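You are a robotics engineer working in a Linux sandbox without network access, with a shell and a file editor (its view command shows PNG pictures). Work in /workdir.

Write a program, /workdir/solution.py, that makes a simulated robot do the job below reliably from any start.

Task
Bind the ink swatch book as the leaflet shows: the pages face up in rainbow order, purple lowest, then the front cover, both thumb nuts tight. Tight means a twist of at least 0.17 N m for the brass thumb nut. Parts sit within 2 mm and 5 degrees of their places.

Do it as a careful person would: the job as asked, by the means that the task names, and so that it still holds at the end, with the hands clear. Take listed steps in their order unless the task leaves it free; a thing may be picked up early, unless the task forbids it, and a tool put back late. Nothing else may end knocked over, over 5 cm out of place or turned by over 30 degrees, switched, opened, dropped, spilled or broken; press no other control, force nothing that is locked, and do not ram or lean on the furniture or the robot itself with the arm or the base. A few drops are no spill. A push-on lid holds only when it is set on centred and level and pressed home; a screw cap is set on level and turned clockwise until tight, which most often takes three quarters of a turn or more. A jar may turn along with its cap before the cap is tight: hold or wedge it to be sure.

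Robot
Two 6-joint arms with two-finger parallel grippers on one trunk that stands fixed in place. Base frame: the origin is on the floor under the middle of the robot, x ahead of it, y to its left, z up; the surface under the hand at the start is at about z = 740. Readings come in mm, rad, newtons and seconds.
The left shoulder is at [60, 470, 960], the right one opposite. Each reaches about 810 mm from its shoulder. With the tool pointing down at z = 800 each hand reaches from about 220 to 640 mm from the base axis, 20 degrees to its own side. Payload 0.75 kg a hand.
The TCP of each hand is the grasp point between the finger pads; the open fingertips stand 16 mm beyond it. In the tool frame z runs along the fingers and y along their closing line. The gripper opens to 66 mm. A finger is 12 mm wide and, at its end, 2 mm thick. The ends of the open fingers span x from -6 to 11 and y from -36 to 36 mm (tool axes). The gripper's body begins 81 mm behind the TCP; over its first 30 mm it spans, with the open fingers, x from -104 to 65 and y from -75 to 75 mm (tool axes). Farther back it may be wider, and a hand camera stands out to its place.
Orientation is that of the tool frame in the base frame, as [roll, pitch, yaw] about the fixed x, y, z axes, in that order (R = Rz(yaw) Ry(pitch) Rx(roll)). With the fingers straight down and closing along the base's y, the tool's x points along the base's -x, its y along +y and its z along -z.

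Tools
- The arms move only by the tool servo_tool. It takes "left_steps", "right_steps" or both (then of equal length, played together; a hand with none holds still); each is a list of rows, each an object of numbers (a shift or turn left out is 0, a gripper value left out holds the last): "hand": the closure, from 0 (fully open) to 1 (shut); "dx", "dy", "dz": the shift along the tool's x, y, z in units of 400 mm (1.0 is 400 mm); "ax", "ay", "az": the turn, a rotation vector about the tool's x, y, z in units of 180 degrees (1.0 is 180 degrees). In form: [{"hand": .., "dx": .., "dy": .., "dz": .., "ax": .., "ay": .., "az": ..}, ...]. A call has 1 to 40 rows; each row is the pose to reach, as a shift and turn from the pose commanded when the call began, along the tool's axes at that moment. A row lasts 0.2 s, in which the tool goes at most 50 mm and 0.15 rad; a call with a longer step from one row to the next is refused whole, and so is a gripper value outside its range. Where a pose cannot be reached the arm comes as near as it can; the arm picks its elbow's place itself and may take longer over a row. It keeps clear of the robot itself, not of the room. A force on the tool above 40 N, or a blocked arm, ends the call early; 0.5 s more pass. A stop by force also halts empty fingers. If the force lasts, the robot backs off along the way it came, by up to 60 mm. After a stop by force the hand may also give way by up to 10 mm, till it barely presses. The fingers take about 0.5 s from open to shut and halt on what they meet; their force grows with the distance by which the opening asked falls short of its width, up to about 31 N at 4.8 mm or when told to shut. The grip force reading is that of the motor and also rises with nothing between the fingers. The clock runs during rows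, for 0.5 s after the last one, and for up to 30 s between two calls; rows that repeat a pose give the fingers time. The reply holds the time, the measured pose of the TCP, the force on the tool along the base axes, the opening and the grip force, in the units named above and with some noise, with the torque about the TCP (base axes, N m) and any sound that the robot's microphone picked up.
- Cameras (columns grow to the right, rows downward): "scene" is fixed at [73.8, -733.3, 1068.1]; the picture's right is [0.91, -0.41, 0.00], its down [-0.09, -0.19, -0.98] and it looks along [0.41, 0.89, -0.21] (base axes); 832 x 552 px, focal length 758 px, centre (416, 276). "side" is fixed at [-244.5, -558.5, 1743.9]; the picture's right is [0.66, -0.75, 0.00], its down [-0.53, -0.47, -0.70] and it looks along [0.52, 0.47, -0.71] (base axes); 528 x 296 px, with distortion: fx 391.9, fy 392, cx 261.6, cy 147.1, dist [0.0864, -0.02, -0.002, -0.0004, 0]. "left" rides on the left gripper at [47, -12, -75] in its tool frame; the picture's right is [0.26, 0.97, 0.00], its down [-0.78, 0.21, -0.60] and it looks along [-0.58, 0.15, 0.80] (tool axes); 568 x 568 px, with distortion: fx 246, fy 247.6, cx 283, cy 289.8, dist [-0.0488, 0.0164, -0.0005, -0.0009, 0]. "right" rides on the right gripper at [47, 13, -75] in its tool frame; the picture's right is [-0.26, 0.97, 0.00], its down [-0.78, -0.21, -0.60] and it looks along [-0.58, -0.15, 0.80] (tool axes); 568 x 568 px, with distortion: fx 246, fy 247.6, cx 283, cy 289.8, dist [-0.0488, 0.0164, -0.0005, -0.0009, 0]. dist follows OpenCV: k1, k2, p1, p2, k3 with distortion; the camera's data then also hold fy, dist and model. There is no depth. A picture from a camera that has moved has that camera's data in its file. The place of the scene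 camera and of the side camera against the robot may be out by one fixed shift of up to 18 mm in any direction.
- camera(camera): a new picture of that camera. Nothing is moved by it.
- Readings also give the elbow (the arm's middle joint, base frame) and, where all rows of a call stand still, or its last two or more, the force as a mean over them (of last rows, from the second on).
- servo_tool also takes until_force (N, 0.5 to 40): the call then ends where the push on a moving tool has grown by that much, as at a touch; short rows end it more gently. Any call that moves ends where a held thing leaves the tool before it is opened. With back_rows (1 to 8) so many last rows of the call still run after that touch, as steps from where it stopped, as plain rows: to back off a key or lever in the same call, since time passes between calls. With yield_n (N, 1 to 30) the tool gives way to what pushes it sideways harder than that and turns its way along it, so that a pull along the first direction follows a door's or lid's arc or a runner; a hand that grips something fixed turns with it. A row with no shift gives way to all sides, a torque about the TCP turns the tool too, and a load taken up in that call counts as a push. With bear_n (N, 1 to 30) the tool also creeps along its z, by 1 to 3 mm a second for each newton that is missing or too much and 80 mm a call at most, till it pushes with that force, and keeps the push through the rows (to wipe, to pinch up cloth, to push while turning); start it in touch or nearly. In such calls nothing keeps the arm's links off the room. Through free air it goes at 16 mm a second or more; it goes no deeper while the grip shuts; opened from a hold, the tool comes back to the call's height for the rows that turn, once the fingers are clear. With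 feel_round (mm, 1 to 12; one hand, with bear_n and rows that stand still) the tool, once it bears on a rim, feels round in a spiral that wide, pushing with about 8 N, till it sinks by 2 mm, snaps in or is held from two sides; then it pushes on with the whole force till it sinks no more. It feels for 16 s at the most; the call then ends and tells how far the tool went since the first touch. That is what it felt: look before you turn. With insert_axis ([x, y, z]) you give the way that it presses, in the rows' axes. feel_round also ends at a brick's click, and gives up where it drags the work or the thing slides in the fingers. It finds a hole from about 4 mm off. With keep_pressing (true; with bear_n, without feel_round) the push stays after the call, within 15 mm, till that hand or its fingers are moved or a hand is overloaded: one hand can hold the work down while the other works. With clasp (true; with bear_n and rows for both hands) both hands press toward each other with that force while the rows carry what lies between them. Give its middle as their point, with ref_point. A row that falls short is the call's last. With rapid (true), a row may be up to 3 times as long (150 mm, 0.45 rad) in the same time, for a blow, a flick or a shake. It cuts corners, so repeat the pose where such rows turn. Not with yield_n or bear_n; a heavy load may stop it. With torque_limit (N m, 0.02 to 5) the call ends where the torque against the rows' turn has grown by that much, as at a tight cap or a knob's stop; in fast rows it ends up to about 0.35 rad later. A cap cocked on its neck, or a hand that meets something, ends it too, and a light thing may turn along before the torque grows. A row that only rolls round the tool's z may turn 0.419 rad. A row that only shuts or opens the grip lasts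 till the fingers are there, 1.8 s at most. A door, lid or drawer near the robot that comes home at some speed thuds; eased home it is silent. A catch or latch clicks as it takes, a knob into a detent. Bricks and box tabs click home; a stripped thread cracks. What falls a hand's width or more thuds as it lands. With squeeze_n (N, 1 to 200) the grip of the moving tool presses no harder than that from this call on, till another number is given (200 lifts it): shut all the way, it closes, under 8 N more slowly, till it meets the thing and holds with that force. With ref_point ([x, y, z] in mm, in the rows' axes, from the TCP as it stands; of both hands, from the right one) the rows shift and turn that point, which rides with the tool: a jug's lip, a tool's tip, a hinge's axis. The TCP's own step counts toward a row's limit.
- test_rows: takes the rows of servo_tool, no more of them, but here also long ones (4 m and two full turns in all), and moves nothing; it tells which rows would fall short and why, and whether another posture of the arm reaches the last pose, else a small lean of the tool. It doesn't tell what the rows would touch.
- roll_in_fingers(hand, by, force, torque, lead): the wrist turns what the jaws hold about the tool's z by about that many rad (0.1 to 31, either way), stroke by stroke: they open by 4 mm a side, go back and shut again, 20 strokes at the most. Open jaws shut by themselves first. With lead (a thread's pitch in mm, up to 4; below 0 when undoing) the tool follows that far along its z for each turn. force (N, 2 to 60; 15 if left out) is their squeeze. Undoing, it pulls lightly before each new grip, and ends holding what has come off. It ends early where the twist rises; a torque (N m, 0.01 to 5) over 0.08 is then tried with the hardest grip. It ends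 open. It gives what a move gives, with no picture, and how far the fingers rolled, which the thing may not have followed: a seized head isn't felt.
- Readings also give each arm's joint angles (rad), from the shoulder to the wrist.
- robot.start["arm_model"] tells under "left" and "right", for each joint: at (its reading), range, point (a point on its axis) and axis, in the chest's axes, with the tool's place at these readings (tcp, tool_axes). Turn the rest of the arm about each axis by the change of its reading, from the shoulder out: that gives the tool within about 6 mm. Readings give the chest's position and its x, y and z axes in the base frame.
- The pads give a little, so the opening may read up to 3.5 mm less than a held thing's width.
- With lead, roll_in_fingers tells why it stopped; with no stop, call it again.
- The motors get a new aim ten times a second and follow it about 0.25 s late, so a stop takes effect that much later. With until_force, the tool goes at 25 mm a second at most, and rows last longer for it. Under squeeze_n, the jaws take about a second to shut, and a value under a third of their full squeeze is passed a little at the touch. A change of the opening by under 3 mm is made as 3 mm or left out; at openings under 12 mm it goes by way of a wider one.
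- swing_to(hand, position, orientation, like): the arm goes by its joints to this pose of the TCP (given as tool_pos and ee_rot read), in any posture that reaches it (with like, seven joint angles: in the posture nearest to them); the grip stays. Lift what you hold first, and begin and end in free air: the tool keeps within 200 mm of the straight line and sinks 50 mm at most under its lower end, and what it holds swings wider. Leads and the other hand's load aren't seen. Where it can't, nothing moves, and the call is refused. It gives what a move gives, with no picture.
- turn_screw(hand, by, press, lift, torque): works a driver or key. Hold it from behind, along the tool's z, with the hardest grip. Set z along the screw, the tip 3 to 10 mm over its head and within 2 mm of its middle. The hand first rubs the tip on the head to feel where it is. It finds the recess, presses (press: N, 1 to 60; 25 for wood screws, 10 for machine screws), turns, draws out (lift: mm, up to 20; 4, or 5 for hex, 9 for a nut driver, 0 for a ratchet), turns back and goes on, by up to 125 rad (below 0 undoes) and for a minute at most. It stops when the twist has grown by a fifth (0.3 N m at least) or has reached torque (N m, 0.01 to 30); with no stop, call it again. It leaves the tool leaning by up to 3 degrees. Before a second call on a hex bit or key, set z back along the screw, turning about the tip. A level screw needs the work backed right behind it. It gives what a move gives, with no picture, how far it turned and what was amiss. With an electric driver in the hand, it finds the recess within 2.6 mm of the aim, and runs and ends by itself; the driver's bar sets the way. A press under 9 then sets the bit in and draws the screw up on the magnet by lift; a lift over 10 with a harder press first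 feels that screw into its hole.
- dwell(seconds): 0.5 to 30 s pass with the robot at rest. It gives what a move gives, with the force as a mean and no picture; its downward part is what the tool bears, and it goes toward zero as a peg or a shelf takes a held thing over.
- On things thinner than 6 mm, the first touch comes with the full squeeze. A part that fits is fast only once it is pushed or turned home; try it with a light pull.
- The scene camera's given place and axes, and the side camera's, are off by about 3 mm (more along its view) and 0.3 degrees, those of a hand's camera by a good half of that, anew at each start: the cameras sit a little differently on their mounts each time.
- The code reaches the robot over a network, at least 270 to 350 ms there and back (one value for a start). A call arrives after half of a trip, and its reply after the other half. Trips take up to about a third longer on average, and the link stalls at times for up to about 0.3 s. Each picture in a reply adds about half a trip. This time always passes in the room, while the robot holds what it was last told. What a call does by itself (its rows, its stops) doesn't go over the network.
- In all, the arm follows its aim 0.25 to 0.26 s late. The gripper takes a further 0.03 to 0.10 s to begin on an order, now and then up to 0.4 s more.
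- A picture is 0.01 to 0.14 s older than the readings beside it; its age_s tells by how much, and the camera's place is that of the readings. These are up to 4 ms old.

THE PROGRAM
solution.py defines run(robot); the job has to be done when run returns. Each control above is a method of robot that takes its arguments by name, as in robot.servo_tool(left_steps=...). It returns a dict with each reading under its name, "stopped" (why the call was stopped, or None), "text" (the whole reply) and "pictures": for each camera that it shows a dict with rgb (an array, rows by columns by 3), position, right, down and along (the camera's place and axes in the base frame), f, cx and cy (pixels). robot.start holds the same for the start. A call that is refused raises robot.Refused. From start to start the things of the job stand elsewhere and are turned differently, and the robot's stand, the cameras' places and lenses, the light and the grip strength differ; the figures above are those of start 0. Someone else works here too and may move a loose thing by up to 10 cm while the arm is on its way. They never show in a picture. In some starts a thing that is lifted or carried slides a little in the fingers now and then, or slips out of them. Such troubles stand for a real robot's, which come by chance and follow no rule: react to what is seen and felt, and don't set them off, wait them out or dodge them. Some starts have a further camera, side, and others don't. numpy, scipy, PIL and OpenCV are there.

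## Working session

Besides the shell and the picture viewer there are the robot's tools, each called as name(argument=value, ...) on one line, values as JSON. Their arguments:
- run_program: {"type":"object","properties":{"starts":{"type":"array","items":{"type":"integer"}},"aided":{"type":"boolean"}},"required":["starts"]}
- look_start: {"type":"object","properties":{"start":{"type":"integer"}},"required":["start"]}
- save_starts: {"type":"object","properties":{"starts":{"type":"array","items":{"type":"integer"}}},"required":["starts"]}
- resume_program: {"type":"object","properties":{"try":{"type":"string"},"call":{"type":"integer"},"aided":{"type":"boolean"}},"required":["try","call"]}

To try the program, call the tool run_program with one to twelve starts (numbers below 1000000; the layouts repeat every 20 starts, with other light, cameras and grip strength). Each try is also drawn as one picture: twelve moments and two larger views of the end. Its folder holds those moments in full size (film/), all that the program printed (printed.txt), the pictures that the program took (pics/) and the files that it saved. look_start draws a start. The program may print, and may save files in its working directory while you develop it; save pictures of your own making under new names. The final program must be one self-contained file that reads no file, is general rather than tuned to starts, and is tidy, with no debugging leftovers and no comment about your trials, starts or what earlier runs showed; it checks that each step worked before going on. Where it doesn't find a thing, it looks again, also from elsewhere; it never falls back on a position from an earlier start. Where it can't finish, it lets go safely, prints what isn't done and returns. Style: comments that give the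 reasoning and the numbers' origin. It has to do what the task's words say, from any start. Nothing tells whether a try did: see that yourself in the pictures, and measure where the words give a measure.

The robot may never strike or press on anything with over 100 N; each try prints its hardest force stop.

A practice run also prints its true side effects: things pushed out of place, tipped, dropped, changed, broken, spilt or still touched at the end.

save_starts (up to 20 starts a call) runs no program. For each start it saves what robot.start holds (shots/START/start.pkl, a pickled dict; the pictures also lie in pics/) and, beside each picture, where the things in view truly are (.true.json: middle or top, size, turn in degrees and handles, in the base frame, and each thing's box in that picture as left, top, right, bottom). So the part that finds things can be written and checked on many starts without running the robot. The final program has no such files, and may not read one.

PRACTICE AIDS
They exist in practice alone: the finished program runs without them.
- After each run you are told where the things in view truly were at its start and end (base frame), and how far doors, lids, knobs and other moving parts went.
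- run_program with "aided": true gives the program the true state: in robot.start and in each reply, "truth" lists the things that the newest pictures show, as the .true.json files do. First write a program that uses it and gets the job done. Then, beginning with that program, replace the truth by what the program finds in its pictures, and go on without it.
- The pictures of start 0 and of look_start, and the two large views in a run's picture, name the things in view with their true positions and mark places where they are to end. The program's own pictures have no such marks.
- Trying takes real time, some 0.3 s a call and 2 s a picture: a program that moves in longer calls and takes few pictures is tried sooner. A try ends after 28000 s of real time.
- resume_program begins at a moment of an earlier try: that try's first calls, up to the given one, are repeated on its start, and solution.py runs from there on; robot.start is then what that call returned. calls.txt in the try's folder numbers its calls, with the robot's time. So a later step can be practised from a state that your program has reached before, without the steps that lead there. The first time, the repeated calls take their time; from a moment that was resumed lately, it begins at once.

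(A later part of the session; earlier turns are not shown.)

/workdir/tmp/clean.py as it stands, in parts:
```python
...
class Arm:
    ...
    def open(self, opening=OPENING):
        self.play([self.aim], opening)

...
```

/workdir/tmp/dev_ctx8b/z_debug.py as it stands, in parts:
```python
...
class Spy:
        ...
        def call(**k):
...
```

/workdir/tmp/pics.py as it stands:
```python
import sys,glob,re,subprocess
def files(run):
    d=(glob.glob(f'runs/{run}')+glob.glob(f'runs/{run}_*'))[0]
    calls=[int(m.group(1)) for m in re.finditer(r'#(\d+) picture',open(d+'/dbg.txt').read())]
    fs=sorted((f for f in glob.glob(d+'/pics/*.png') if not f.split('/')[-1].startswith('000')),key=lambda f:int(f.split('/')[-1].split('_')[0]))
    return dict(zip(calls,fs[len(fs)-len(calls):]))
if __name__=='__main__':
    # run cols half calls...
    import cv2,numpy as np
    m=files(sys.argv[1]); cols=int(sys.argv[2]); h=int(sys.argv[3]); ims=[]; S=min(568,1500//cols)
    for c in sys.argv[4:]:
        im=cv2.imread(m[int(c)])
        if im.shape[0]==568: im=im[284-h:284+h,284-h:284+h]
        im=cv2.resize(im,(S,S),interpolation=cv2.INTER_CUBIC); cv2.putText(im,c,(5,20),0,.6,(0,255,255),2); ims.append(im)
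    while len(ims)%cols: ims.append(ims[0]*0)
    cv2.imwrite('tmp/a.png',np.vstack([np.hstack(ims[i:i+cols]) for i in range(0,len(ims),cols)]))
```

```bash
cd /workdir; sed -n 288,360p dev/c_job.py; cat dev/b_arm.py
```

```text
        self.check_load()
        arm.approach(self.carrying(raised(aim @ place(), 2.5)), 0.55, apply(self.load[2], holes))
        tips = place()[2, 3]
        arm.lower(apply(arm.tool() @ self.load[2], holes)[:, 2].max() - tips + 7)
        if apply(self.check_load(), holes)[:, 2].max() > tips - 3.5:
            self.misses += 1
            raise Trouble(f'the {self.load[1]} part has missed the posts')
        self.misses = 0

    def put_down(self, part):
        """Lays the held part at a pose, or lets it go just above where it would not get there level."""
        arm = self.load[0]
        T = self.carrying(raised(part, 1))
        self.travel(arm, raised(T, 45))
        arm.approach(raised(T, 20))
        self.come_down(arm, T, OPENING, None, 2.)
        self.release()

    def release(self, opening=OPENING):
        arm, self.load = self.load[0], None
        arm.open(opening)

    def recover(self):
        """After a failed step: a part still in the fingers goes back where it came from."""
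        if self.load:
            arm, name, held, source = self.load
            arm.rest(2.)  # empty fingers have shut by then
            if arm.width < 15:
                self.lost[name] = [(arm.tool() @ held)[:3, 3] * (1, 1, 0) + self.map.board * UP]
            else:
                try:
                    self.put_down(source)
                except self.failures as trouble:
                    print('Could not lay the part back:', trouble)
        self.load = None
        self.briefed.clear()
        for arm in self.out:
            arm.open()

    def persist(self, step, *args):
        """Repeats a step, which starts from whatever it sees, until it reports its goal reached."""
        for _ in range(12):
            try:
                if step(*args):
                    return
            except self.failures as trouble:
                print('Trying again:', trouble)
                self.recover()
        raise Trouble('it failed again and again')

    # The pages
    def grip_costs(self, name, page, grips=GRIPS):
        """By arm and grip, how awkward it is to take a page from a pose or lay it there."""
        T = page @ grips
        under = apply(page, CHOICES[:, [1]] * (0, 1, 0) - THICK * UP)[:, 2] - HALF_X * abs(page[2, 0])
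        blocked = self.ground(footprint(T, 2 * HALF_X, OPENING), name).max(1) - under
        # Where the finger ends cannot pass under the page, they have to stand square on the ground.
        oblique = CHOICES[:, 2] ** 2 + abs(CHOICES[:, 3])
        cost = 3 * np.maximum(blocked - 1.5, 0) + 10 * oblique * (blocked > -4)
        cost += np.where(blocked > THICK, np.inf, self.hindrance(T, OPENING, name))
        if TAB[name] is not None:
            cost[np.abs(CHOICES[:, 1] - TAB[name]) < 20] = np.inf
        return np.array([cost + arm.effort(T) for arm in self.arms])

    def plan(self, name, page):
        """Arm, grip and, unless the page can go straight to the posts, a rest to lay it on first.

        That is the case if the posts are too far for a handy grip, or if the page has fallen askew or
        onto something. None if the page offers no grip.
        """
        grips = page_grips(page)
        take = AWKWARD + self.grip_costs(name, page, grips)
        thread = 2 * np.array([arm.effort(self.book(POST_H + THICK) @ GRIPS) for arm in self.arms])


# -------------------------------------------------------------------------------------- the arms
JOINTS = [0, 1, 3, 4, 5, 6]         # the third of the seven angles read is a dummy
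WRIST = np.array([0., 0., -199.7])  # where the three wrist axes meet in the arm model
STRETCH, REACH = 606., 596.         # shoulder to wrist: with a straight elbow, and as far as is steady
LOWEST = 10 * DEG                   # the upper arm's least slope: its joint stops at 8.7 degrees
OPENING = 66.
# The command a joint swallows when it reverses: twice its friction over its stiffness.
PLAY = np.array([.007, .034, .017, .012, .014, .014])
MOST_LAG = np.array([.02, .04, .07, .04, .05, .04])  # what friction and sag together can come to
BACK_OFF = 15.  # the run-up of an approach
TOUCH = 8.      # friction alone shows as up to 3 N of upward force after an approach


class Trouble(Exception):
    """A step has failed."""


def jacobian(lines, point):
    """How a point moves and turns with turns about lines, each given as direction and place."""
    return np.c_[np.cross(lines[:, 0], point - lines[:, 1]), lines[:, 0]].T


def lowest_tip(T, opening):
    ends = lattice((-TIP_HALF, TIP_HALF), (-opening / 2 - 2, opening / 2 + 2), [0]) + TIP
    return apply(T, ends)[:, 2].min()


class Arm:
    """Moves one arm by its joints. All poses are true ones unless they are called read."""

    def __init__(self, robot, side):
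        self.robot, self.side = robot, side
        model = robot.start['arm_model'][side]
        chest = pose(robot.start['chest position'], axes(*robot.start['chest axes']))
        self.q0, self.range = np.array(model['at'])[JOINTS], np.array(model['range'])[JOINTS]
        self.T0 = chest @ pose(model['tcp'], axes(*model['tool_axes']))
        self.points = apply(chest, np.array(model['point'])[JOINTS])
        self.axes = unit(np.array(model['axis'])[JOINTS] @ chest[:3, :3].T)
        # The model is rounded; the last joint has to be a pure roll about the tool's z.
        self.sense = np.sign(self.axes[5] @ self.T0[:3, 2])
        self.axes[5], self.points[5] = self.sense * self.T0[:3, 2], self.T0[:3, 3]
        # Found by the map: six joint offsets, shift and tilt at the shoulder, turn of the camera.
        self.error = np.zeros(15)
        self.lag = np.zeros(6)  # command less reading, at the end of an approach
        self.take(robot.start)
        self.aim = self.q.copy()
        # The camera sits a few mm off its given place, so it is placed by its view of the fingers.
        self.first = Picture(robot.start['pictures'][side])
        given = inv(self.read) @ self.first.given
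        self.fitted_mount = inv(Fit(self.first, inv(given), finger_edges(), (14, 8, 4, 2, 2),
                                    (2.5, 2.5, 3., .003, .003, .003)).T)
        self.first.mask_fingers(self.fitted_mount, self.width)

    # Kinematics
    def chain(self, q):
        """The model's tool pose and the lines of its joints."""
        T, lines = np.eye(4), []
        for axis, point, angle in zip(self.axes, self.points, q - self.q0):
            lines.append((T[:3, :3] @ axis, apply(T, point)))
            T = T @ turn_about(point, axis * angle)
        return T @ self.T0, np.array(lines)

    def solve(self, T, q):
        """The model's joint angles for a pose, by damped Newton steps from q."""
        scale = np.array([1, 1, 1, 200, 200, 200.])
        for _ in range(80):
            now, lines = self.chain(q)
            miss, J = scale * gap(T, now), scale[:, None] * jacobian(lines, now[:3, 3])
            if norm(miss) < 1e-3:
                break
            step = np.linalg.solve(J.T @ J + np.eye(6), J.T @ miss)
            q = q + step * min(1, 0.25 / np.abs(step).max())
            q[2] = max(q[2], 0.3)  # the elbow must not pass through straight, at 0.2
        return (q + np.pi) % (2 * np.pi) - np.pi

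    def base(self):
        return pose(self.error[6:9]) @ turn_about(self.points[1], self.error[9:12])

    def shoulder(self):
        return self.points[1] + self.error[6:9]

    def mount(self):
        return pose(R=rot(self.error[12:])) @ self.fitted_mount

    def tool(self):
        return self.base() @ self.chain(self.q + self.error[:6])[0]

    def camera(self):
        return self.tool() @ self.mount()

    def joints(self, T):
        """The angles that the joints read when the tool is at T."""
        q = self.solve(inv(self.base()) @ T, self.q + self.error[:6]) - self.error[:6]
        return np.clip(q, *self.range.T)

    def heading(self, point):
        x, y, _ = self.shoulder() - point
        return np.arctan2(y, x)

    def spare(self, T):
        """How much farther from the shoulder the wrist could be than it is at these tool poses."""
        out = T[..., :3, 3] + T[..., :3, :3] @ WRIST - self.shoulder()
        bend = LOWEST - self.error[1] - np.arcsin(unit(out)[..., 2])
        return np.minimum(REACH, STRETCH * np.cos(np.maximum(bend, 0))) - norm(out)

    def effort(self, T):
        """Rates tool poses: best with the elbow bent and the camera on the shoulder's side.

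        Two things rule a pose out: a nearly straight wrist, which would spin its two roll joints,
        and a roll near its end at 3.05 rad. Upper arm and forearm are equally long.
        """
        out = T[..., :3, 3] + T[..., :3, :3] @ WRIST - self.shoulder()
        ahead, spare = unit(out * (1, 1, 0)), self.spare(T)
        slope = np.arcsin(unit(out)[..., 2:]) - np.arccos(np.minimum(norm(out) / STRETCH, 1))[..., None]
        hinge = np.cross(np.cos(slope) * ahead + np.sin(slope) * UP, T[..., :3, 2])
        sound = (dot(hinge, np.cross(UP, ahead)) > 0.25) & (dot(unit(hinge), T[..., :3, 1]) > -0.9)
        turned = 1 + dot(ahead, unit(T[..., :3, 0] * (1, 1, 0)))
        return np.where(sound & (spare > 1), 0.2 * turned + np.maximum(1 - spare / 18, 0) ** 2, np.inf)

    def leaned(self, T, pivot, axis=None, spare=0.):
        """T, turned about a pivot just far enough toward the shoulder to come within reach."""
        if axis is None:
            axis = unit(np.cross(apply(T, WRIST) - pivot, self.shoulder() - pivot))
        for _ in range(8):
            rate = unit(apply(T, WRIST) - self.shoulder()) @ np.cross(axis, apply(T, WRIST) - pivot)
            T = turn_about(pivot, axis * np.clip(min(self.spare(T) - spare, 0) / rate, -.15, .15)) @ T
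        return T

    # Moving
    def take(self, reply):
        """Keeps a reply's readings; the pose is read more finely than the joint angles."""
        def reading(name):
            return np.array(reply[f'{self.side}_{name}'], float)
        self.read = pose(reading('tool_pos'), Rotation.from_euler('xyz', reading('ee_rot')).as_matrix())
        self.q = self.solve(self.read, reading('joint angles')[JOINTS])
        self.width, self.force, self.moment = map(reading, ('gripper_width', 'ft_force', 'moment'))

    def rows_to(self, a, b):
        """Joint angles from a to b in steps that a row may take: 50 mm, 0.15 rad, 0.419 of roll."""
        if np.array_equal(a[:5], b[:5]):
            rows = abs(b - a)[5] / 0.4
        else:
            way = [self.chain(q)[0] for q in np.linspace(a, b, 7)]
            steps = np.array([gap(A, B) for A, B in zip(way, way[1:])])
            rows = 6 * max(norm(steps[:, :3]).max() / 42, norm(steps[:, 3:]).max() / 0.13)
        return list(np.linspace(a, b, int(rows) + 2)[1:])

    def play(self, path, opening=None, **options):
        """Commands a path of joint angles; returns why it was stopped, or None."""
        path = [q for a, b in zip([self.aim, *path], path) for q in self.rows_to(a, b)]
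        hand = {} if opening is None else {'hand': 1 - opening / OPENING}
        while path:
            origin = inv(self.chain(self.aim)[0])
            steps = list(takewhile(lambda S: norm(rotvec(S)) < 2.7,  # less than half a turn in a call
                                   (origin @ self.chain(q)[0] for q in path[:40])))
            rows = [dict(zip(('dx', 'dy', 'dz', 'ax', 'ay', 'az'),
                             np.r_[S[:3, 3] / 400, rotvec(S) / np.pi].round(8).tolist()), **hand)
                    for S in steps]
            reply = self.robot.servo_tool(**{self.side + '_steps': rows}, **options)
            self.take(reply)
            if reply['stopped']:
                self.aim = self.q.copy()  # after a stop the command is the measured pose
                return reply['stopped']
            self.aim, path = path[len(steps) - 1], path[len(steps):]
        return None

    def move(self, path):
        """A path through free air: any stop means a touch, or a part lost from the fingers."""
        stopped = self.play(path)
        if stopped:
            raise Trouble(f'the {self.side} arm stopped: {stopped}')

    def ascent(self, level):
        """A path straight up to a level, if that is higher. It first takes up the joints' play."""
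        high = raised(self.tool(), level - self.tool()[2, 3])
        if level < self.tool()[2, 3] + 3:
            return []
        step = self.joints(self.leaned(high, high[:3, 3])) - self.q
        start = self.q + self.lag + PLAY * np.sign(step) * (np.abs(step) > 0.004)
        return [start + step * f for f in (0, .1, .3, .6, 1, 1)]

    def approach(self, T, tolerance=np.inf, points=(TIP,), onward=np.zeros(6)):
        """Comes down on T until these points of the tool miss their places by under tolerance.

        Friction holds each joint off its command, but by the same angle whenever it arrives from
        the same side. So the run is repeated with that lag added. Each joint arrives the way it
        is to go on: as given by onward, or else straight down. It then follows without delay.
        """
        q = self.joints(T)
        tool, lines = self.chain(q)
        back = np.linalg.solve(jacobian(lines, tool[:3, 3]), np.r_[BACK_OFF * UP, 0, 0, 0])
        free = (np.abs(back) < 0.004) & (np.abs(onward) > 0.004)
        kick = 1.4 * PLAY * np.where(free, -np.sign(onward), np.sign(back + 0.002))
        for run in range(10):
            self.move(self.ascent(T[2, 3] + BACK_OFF) + [q + self.lag + back * b + kick * k for b, k in (
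                (1, 1), (1, 1), (1, .5), (1, .1), (.6, 0), (.3, 0), (0, 0), (0, 0))])
            if self.force[2] > TOUCH:
                raise Trouble(f'the {self.side} hand has met something')
            miss = norm((apply(self.tool(), points) - apply(T, points)) * (1, 1, 0.4)).max()
            if miss > 25:  # far more than friction and sag: the arm cannot get there
                break
            # Landings scatter by about a millimetre, so a small miss is mostly chance.
            self.lag = np.clip(self.lag + (q - self.q) * np.clip(miss / 3, 0.3, 1), -MOST_LAG, MOST_LAG)
            if miss < tolerance * (1 + run / 5):
                return
        raise Trouble(f'the {self.side} arm stays {miss:.1f} mm off its aim')

    def lower(self, depth):
        """Goes on straight down after an approach, and once more if friction holds it short."""
        level = self.tool()[2, 3] - depth
        for _ in range(2):
            step = self.joints(raised(self.tool(), -depth)) - self.q
            self.move([self.aim + step * f for f in (*np.linspace(0, 1, int(abs(depth) / 3) + 2)[1:], 1)])
            depth = self.tool()[2, 3] - level
            if depth < 1.5:
                break

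    def glide(self, shift):
        """Goes on in a straight line, in 4 mm steps that each make up for what friction has held back."""
        T = self.tool()
        for part in np.linspace(0, shift, int(norm(shift) / 4) + 1)[1:]:
            self.move([self.aim + np.clip(self.joints(pose(part) @ T) - self.q, -0.02, 0.02)])
            if norm(self.force) > 2 * TOUCH:
                raise Trouble(f'the {self.side} hand has met something')

    def shut(self, squeeze):
        self.play([self.aim] * 2, 0., squeeze_n=squeeze)

    def open(self, opening=OPENING):
        self.play([self.aim], opening)

    def rest(self, seconds):
        self.take(self.robot.dwell(seconds=seconds))

    def picture(self):
        self.rest(0.5)  # pictures are older than readings: come to rest
        pic = Picture(self.robot.camera(camera=self.side)['pictures'][self.side])
        pic.mask_fingers(self.mount(), self.width)
        return pic


# --------------------------------------------------------------------------------------- the map
class Map:
    """Where the parts lie, solved together with the errors of both arms.

    A part at rest is a level mark: x, y, z and yaw. Seen from several postures, the marks tell
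    each arm's joint offsets, and with them the tool's place to a few tenths of a millimetre.
    """
    SPREAD = np.r_[[.05] * 6, [3.] * 3, [.005] * 3, [.003] * 3]  # of Arm.error, from the data sheet
    NOISE = np.diag(np.r_[[.3] * 3, [.003] * 3] ** 2)            # beyond a fit's own, at 120 mm

    def __init__(self, arms):
        self.arms = arms
        self.marks, self.sightings = [], []
        self.index, self.latest = {}, {}  # by name: the mark in force, and the pose last seen
        self.board, self.heights = BOARD_Z, {}  # by mark, where known: its height over the board
        self.prior = []
        for arm in arms:  # however the joints are off, the TCP is within about 8 mm of its reading
            J = jacobian(arm.chain(arm.q)[1], arm.read[:3, 3])[:3]
            self.prior.append(np.diag(self.SPREAD ** -2) + np.pad(J.T @ J / 8 ** 2, (0, 9)))

    def mark(self, i):
        return flat(self.marks[i][:3], self.marks[i][3])

    def place(self, name):
        return self.latest[name] if tilt_of(self.latest[name]) > 4 * DEG else self.mark(self.index[name])

    def forget(self, name):
        self.index.pop(name, None)

    def add(self, arm, fits):
        """Enters the fits of one picture. A part off its mark by 3 % of its distance has been moved."""
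        entries = {}
        self.sightings.append((arm, arm.q, entries))
        fresh = [name for name in fits if name not in self.index]
        for again in (False, True):
            for name in fresh:
                T = arm.camera() @ fits[name].T
                self.index[name] = len(self.marks)
                self.marks.append(np.r_[T[:3, 3], yaw_of(T)])
            entries.update({name: (self.index[name], fit) for name, fit in fits.items()})
            if fits and (fresh or not again):
                self.settle()
            self.latest.update({name: arm.camera() @ fit.T for name, fit in fits.items()})
            misses = {name: gap(self.latest[name], self.mark(self.index[name])) for name in fits}
            fresh = [name for name, miss in misses.items()
                     if norm(miss * (1, 1, 1, 0, 0, 50)) > 0.03 * norm(fits[name].T[:3, 3])]

    def fix_height(self, name, height):
        if self.index[name] not in self.heights:
            self.heights[self.index[name]] = height
            self.settle()

    def settle(self):
        for _ in range(8):
            if self.improve() < 0.1:
                break

    def improve(self):
        """One robust Gauss-Newton step for all unknowns; returns how far it moved the marks."""
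        size = 30 + 4 * len(self.marks) + 1  # the last one is the board's level
        H, g = np.eye(size) * 1e-9, np.zeros(size)
        H[-1, -1], g[-1] = 10. ** -2, (BOARD_Z - self.board) / 10 ** 2
        for i, height in self.heights.items():
            miss, J = self.marks[i][2] - self.board - height, np.zeros(size)
            J[[30 + 4 * i + 2, -1]] = 1, -1
            weight = 1 / (0.3 ** 2 + miss ** 2 / 12)
            H += weight * np.outer(J, J)
            g -= weight * J * miss
        for k, arm in enumerate(self.arms):
            own = slice(15 * k, 15 * k + 15)
            H[own, own] += self.prior[k]
            g[own] -= self.prior[k] @ arm.error
        for arm, q, entries in self.sightings:
            tool, lines = arm.chain(q + arm.error[:6])
            lines = np.r_[lines, [(axis, arm.points[1]) for axis in np.eye(3)],
                          [(axis, tool[:3, 3]) for axis in tool[:3, :3].T]]
            camera = arm.base() @ tool @ arm.mount()
            for i, fit in entries.values():
                seen = camera @ fit.T
                miss, turn = gap(seen, self.mark(i)), np.kron(np.eye(2), seen[:3, :3])
                W = np.linalg.inv(turn @ fit.cov @ turn.T + self.NOISE * (norm(fit.T[:3, 3]) / 120) ** 4)
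                W /= 1 + miss @ W @ miss / 12  # wrong fits and moved parts count for little
                J = jacobian(lines, seen[:3, 3])
                J = np.c_[J[:, :6], np.eye(6)[:, :3], J[:, 6:], -np.eye(6)[:, [0, 1, 2, 5]]]
                at = np.r_[15 * self.arms.index(arm) + np.arange(15), 30 + 4 * i + np.arange(4)]
                H[np.ix_(at, at)] += J.T @ W @ J
                g[at] -= J.T @ W @ miss
        step = np.linalg.solve(H, g)
        for arm, change in zip(self.arms, step[:30].reshape(2, 15)):
            arm.error += change
        self.marks = list(self.marks + step[30:-1].reshape(-1, 4))
        self.board += step[-1]
        return np.abs(step[30:]).max()
```

```bash
cd /workdir; cut -c1-200 runs/034_start309/calls.txt | awk '$2>1085 && $2<1350' | paste - - - - | head -70; ls runs/034_start309/pics | sed -n '200,330p' | grep png | paste - - - - - -; cat tmp/pp.py
```

```text
444 1087.9 s servo_tool	445 1091.5 s servo_tool	446 1092.8 s dwell	447 1093.1 s camera
448 1104.7 s servo_tool	449 1109.0 s servo_tool	450 1111.3 s servo_tool	451 1113.7 s servo_tool
452 1115.0 s dwell	453 1115.2 s camera	454 1117.9 s servo_tool	455 1121.5 s servo_tool
456 1125.1 s servo_tool	457 1126.5 s servo_tool	458 1128.1 s servo_tool	459 1130.1 s servo_tool
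460 1131.4 s dwell	461 1131.6 s camera	462 1135.4 s servo_tool	463 1139.0 s servo_tool
464 1140.3 s dwell	465 1140.6 s camera	466 1144.6 s servo_tool	467 1148.2 s servo_tool
468 1150.0 s servo_tool	469 1151.3 s dwell	470 1151.6 s camera	471 1154.5 s servo_tool
472 1157.3 s servo_tool	473 1159.7 s servo_tool	474 1161.0 s dwell	475 1161.3 s camera
476 1162.5 s servo_tool	477 1166.3 s servo_tool	478 1167.6 s dwell	479 1167.9 s camera
480 1170.7 s servo_tool	481 1178.7 s servo_tool	482 1180.3 s servo_tool	483 1186.6 s servo_tool
484 1187.9 s dwell	485 1188.2 s camera	486 1191.0 s servo_tool	487 1192.3 s servo_tool
488 1193.5 s servo_tool	489 1197.1 s servo_tool	490 1200.7 s servo_tool	491 1202.0 s dwell
492 1202.3 s camera	493 1203.7 s servo_tool	494 1207.8 s servo_tool	495 1211.3 s servo_tool
496 1212.7 s dwell	497 1212.9 s camera	498 1214.9 s servo_tool	499 1216.2 s dwell
500 1216.5 s camera	501 1219.6 s servo_tool	502 1220.9 s dwell	503 1221.2 s camera
504 1225.6 s servo_tool	505 1226.8 s dwell	506 1227.1 s camera	507 1230.8 s servo_tool
508 1232.1 s dwell	509 1232.4 s camera	510 1236.4 s servo_tool	511 1240.0 s servo_tool
512 1241.4 s dwell	513 1241.7 s camera	514 1244.2 s servo_tool	515 1245.4 s dwell
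516 1245.7 s camera	517 1248.4 s servo_tool	518 1251.6 s servo_tool	519 1252.8 s dwell
520 1253.1 s camera	521 1256.4 s servo_tool	522 1260.0 s servo_tool	523 1261.3 s dwell
524 1261.6 s camera	525 1264.1 s servo_tool	526 1265.4 s dwell	527 1265.7 s camera
528 1268.8 s servo_tool	529 1270.1 s dwell	530 1270.4 s camera	531 1272.5 s servo_tool
532 1275.1 s servo_tool	533 1276.4 s dwell	534 1276.7 s camera	535 1279.2 s servo_tool
536 1282.0 s servo_tool	537 1283.3 s dwell	538 1283.6 s camera	539 1286.3 s servo_tool
540 1289.5 s servo_tool	541 1290.8 s dwell	542 1291.1 s camera	543 1294.5 s servo_tool
544 1297.1 s servo_tool	545 1298.3 s dwell	546 1298.6 s camera	547 1301.2 s servo_tool
548 1304.2 s servo_tool	549 1305.5 s dwell	550 1305.7 s camera	551 1308.4 s servo_tool
552 1311.8 s servo_tool	553 1313.1 s dwell	554 1313.4 s camera	555 1316.7 s servo_tool
556 1320.5 s servo_tool	557 1321.8 s dwell	558 1322.1 s camera	559 1325.8 s servo_tool
560 1329.4 s servo_tool	561 1330.7 s dwell	562 1331.0 s camera	563 1333.7 s servo_tool
564 1335.0 s dwell	565 1335.2 s camera	566 1338.0 s servo_tool	567 1341.2 s servo_tool
568 1342.5 s dwell	569 1342.8 s camera	570 1345.9 s servo_tool	571 1349.5 s servo_tool
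220_left.png	225_left.png	231_left.png	236_left.png	242_left.png	248_left.png
251_left.png	255_left.png	261_left.png	266_left.png	270_left.png	275_left.png
280_left.png	283_left.png	288_left.png	296_left.png	300_left.png	304_left.png
310_left.png	314_left.png	321_left.png	328_left.png	336_left.png	343_left.png
349_left.png	357_left.png	364_left.png	372_left.png	379_left.png	386_left.png
392_left.png	400_left.png	408_left.png	414_left.png	422_left.png	428_left.png
434_left.png	441_left.png	448_left.png	455_left.png	461_left.png	467_left.png
474_left.png	495_left.png	500_right.png	505_left.png	511_right.png	519_right.png
523_right.png	529_right.png	534_right.png	538_right.png	544_right.png	551_right.png
557_right.png	560_right.png	563_right.png	566_right.png	569_right.png	573_left.png
576_left.png	580_right.png	584_left.png	587_left.png	590_left.png	595_right.png
# usage: pp.py cols S  run:call[:x0,y0,size] ...
import sys,cv2,numpy as np
sys.path.insert(0,'/workdir/tmp')
from pics import files
cols=int(sys.argv[1]); S=int(sys.argv[2]); ims=[]
for a in sys.argv[3:]:
    p=a.split(':'); im=cv2.imread(files(p[0])[int(p[1])])
    if len(p)>2: x,y,s=map(int,p[2].split(',')); im=im[y:y+s,x:x+s]
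    im=cv2.resize(im,(S,S),interpolation=cv2.INTER_CUBIC); cv2.putText(im,p[0][-7:]+' #'+p[1],(5,20),0,.6,(0,255,255),2); ims.append(im)
while len(ims)%cols: ims.append(ims[0]*0)
cv2.imwrite('/workdir/tmp/a.png',np.vstack([np.hstack(ims[i:i+cols]) for i in range(0,len(ims),cols)]))
```

```bash
cd /workdir; cat tmp/pics.py; awk '$4=="camera" && $2>1050 && $2<1260 {print $1}' runs/034_start309/calls.txt | tr '\n' ' '; python3 tmp/pp.py 4 400 $(for c in 447 453 461 465 470 475 479 485 492 497 500 503; do echo runs/034_start309:$c; done)
```

```text
import sys,glob,re,subprocess
def files(run):
    d=(glob.glob(f'runs/{run}')+glob.glob(f'runs/{run}_*'))[0]
    calls=[int(m.group(1)) for m in re.finditer(r'#(\d+) picture',open(d+'/dbg.txt').read())]
    fs=sorted((f for f in glob.glob(d+'/pics/*.png') if not f.split('/')[-1].startswith('000')),key=lambda f:int(f.split('/')[-1].split('_')[0]))
    return dict(zip(calls,fs[len(fs)-len(calls):]))
if __name__=='__main__':
    # run cols half calls...
    import cv2,numpy as np
    m=files(sys.argv[1]); cols=int(sys.argv[2]); h=int(sys.argv[3]); ims=[]; S=min(568,1500//cols)
    for c in sys.argv[4:]:
        im=cv2.imread(m[int(c)])
        if im.shape[0]==568: im=im[284-h:284+h,284-h:284+h]
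        im=cv2.resize(im,(S,S),interpolation=cv2.INTER_CUBIC); cv2.putText(im,c,(5,20),0,.6,(0,255,255),2); ims.append(im)
    while len(ims)%cols: ims.append(ims[0]*0)
    cv2.imwrite('tmp/a.png',np.vstack([np.hstack(ims[i:i+cols]) for i in range(0,len(ims),cols)]))
438 443 447 453 461 465 470 475 479 485 492 497 500 503 506 509 513 516 520 Traceback (most recent call last):
  File "/workdir/tmp/pp.py", line 7, in <module>
    p=a.split(':'); im=cv2.imread(files(p[0])[int(p[1])])
                                  ~~~~~^^^^^^
  File "/workdir/tmp/pics.py", line 3, in files
    d=(glob.glob(f'runs/{run}')+glob.glob(f'runs/{run}_*'))[0]
      ~~~~~~~~~~~~~~~~~~~~~~~~~~~~~~~~~~~~~~~~~~~~~~~~~~~~~^^^
IndexError: list index out of range
```

```bash
cd /workdir; cat > tmp/pf.py <<'E'
# usage: pf.py cols S rundir call[:x0,y0,size] ...   (final builds: map calls to pics through calls.txt)
import sys,glob,cv2,numpy as np
cols=int(sys.argv[1]); S=int(sys.argv[2]); d=sys.argv[3]
calls=[int(l.split()[0]) for l in open(d+'/calls.txt') if l.split()[-1]=='camera']
fs=sorted((f for f in glob.glob(d+'/pics/*.png') if not f.split('/')[-1].startswith('000')),key=lambda f:int(f.split('/')[-1].split('_')[0]))
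assert len(calls)==len(fs),(len(calls),len(fs))
m=dict(zip(calls,fs)); ims=[]
for a in sys.argv[4:]:
    p=a.split(':'); im=cv2.imread(m[int(p[0])])
    if len(p)>1: x,y,s=map(int,p[1].split(',')); im=im[y:y+s,x:x+s]
    im=cv2.resize(im,(S,S),interpolation=cv2.INTER_CUBIC); cv2.putText(im,'#'+p[0]+' '+m[int(p[0])].split('/')[-1],(5,20),0,.6,(0,255,255),2); ims.append(im)
while len(ims)%cols: ims.append(ims[0]*0)
cv2.imwrite('/workdir/tmp/a.png',np.vstack([np.hstack(ims[i:i+cols]) for i in range(0,len(ims),cols)]))
E
python3 tmp/pf.py 4 400 runs/034_start309 447 453 461 465 470 475 479 485 492 497 500 503
```

```text
(no output)
```

View /workdir/tmp/a.png

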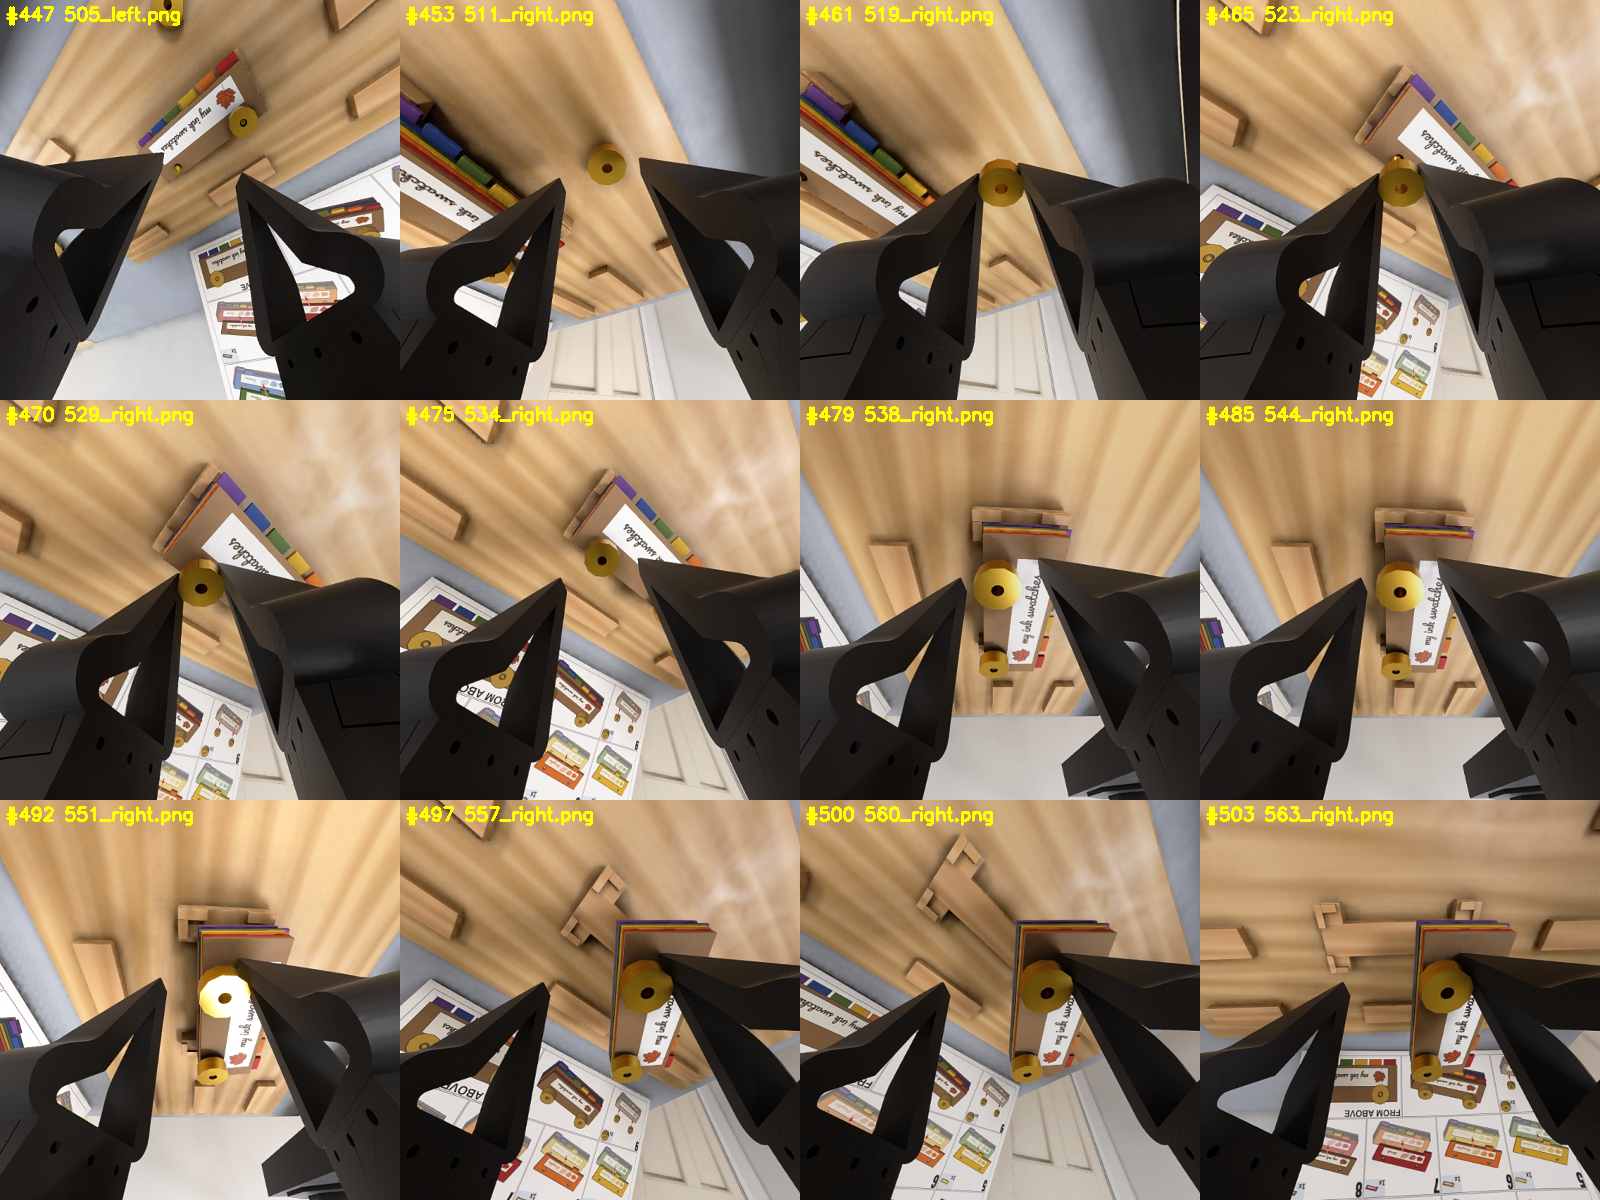

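```bash
cd /workdir; python3 tmp/pf.py 3 520 runs/034_start309 470:204,180,180 479:204,180,180 485:204,180,180 492:224,180,180 497:260,180,180 503:260,180,180; for c in 479 485 492 497; do :; done; cat runs/034_start309/pics/538_right.json; echo; cat runs/034_start309/pics/544_right.json; echo; cat runs/034_start309/pics/551_right.json
```

```text
{"position": [386.2, -51.1, 884.1], "right": [-0.9991, -0.0373, 0.0155], "down": [-0.0209, 0.8067, 0.5905], "along": [-0.0346, 0.5898, -0.8069], "f": 246.0, "cx": 283.0, "cy": 289.8, "fy": 247.6, "dist": [-0.0488, 0.0164, -0.0005, -0.0009, 0], "model": "radial", "age_s": 0.074}
{"position": [387.2, -51.4, 883.1], "right": [-0.9993, -0.0358, 0.011], "down": [-0.0225, 0.8073, 0.5897], "along": [-0.0299, 0.589, -0.8075], "f": 246.0, "cx": 283.0, "cy": 289.8, "fy": 247.6, "dist": [-0.0488, 0.0164, -0.0005, -0.0009, 0], "model": "radial", "age_s": 0.08}
{"position": [387.1, -51.7, 883.9], "right": [-0.9991, -0.0387, 0.0155], "down": [-0.022, 0.8064, 0.591], "along": [-0.0354, 0.5903, -0.8064], "f": 246.0, "cx": 283.0, "cy": 289.8, "fy": 247.6, "dist": [-0.0488, 0.0164, -0.0005, -0.0009, 0], "model": "radial", "age_s": 0.083}
```

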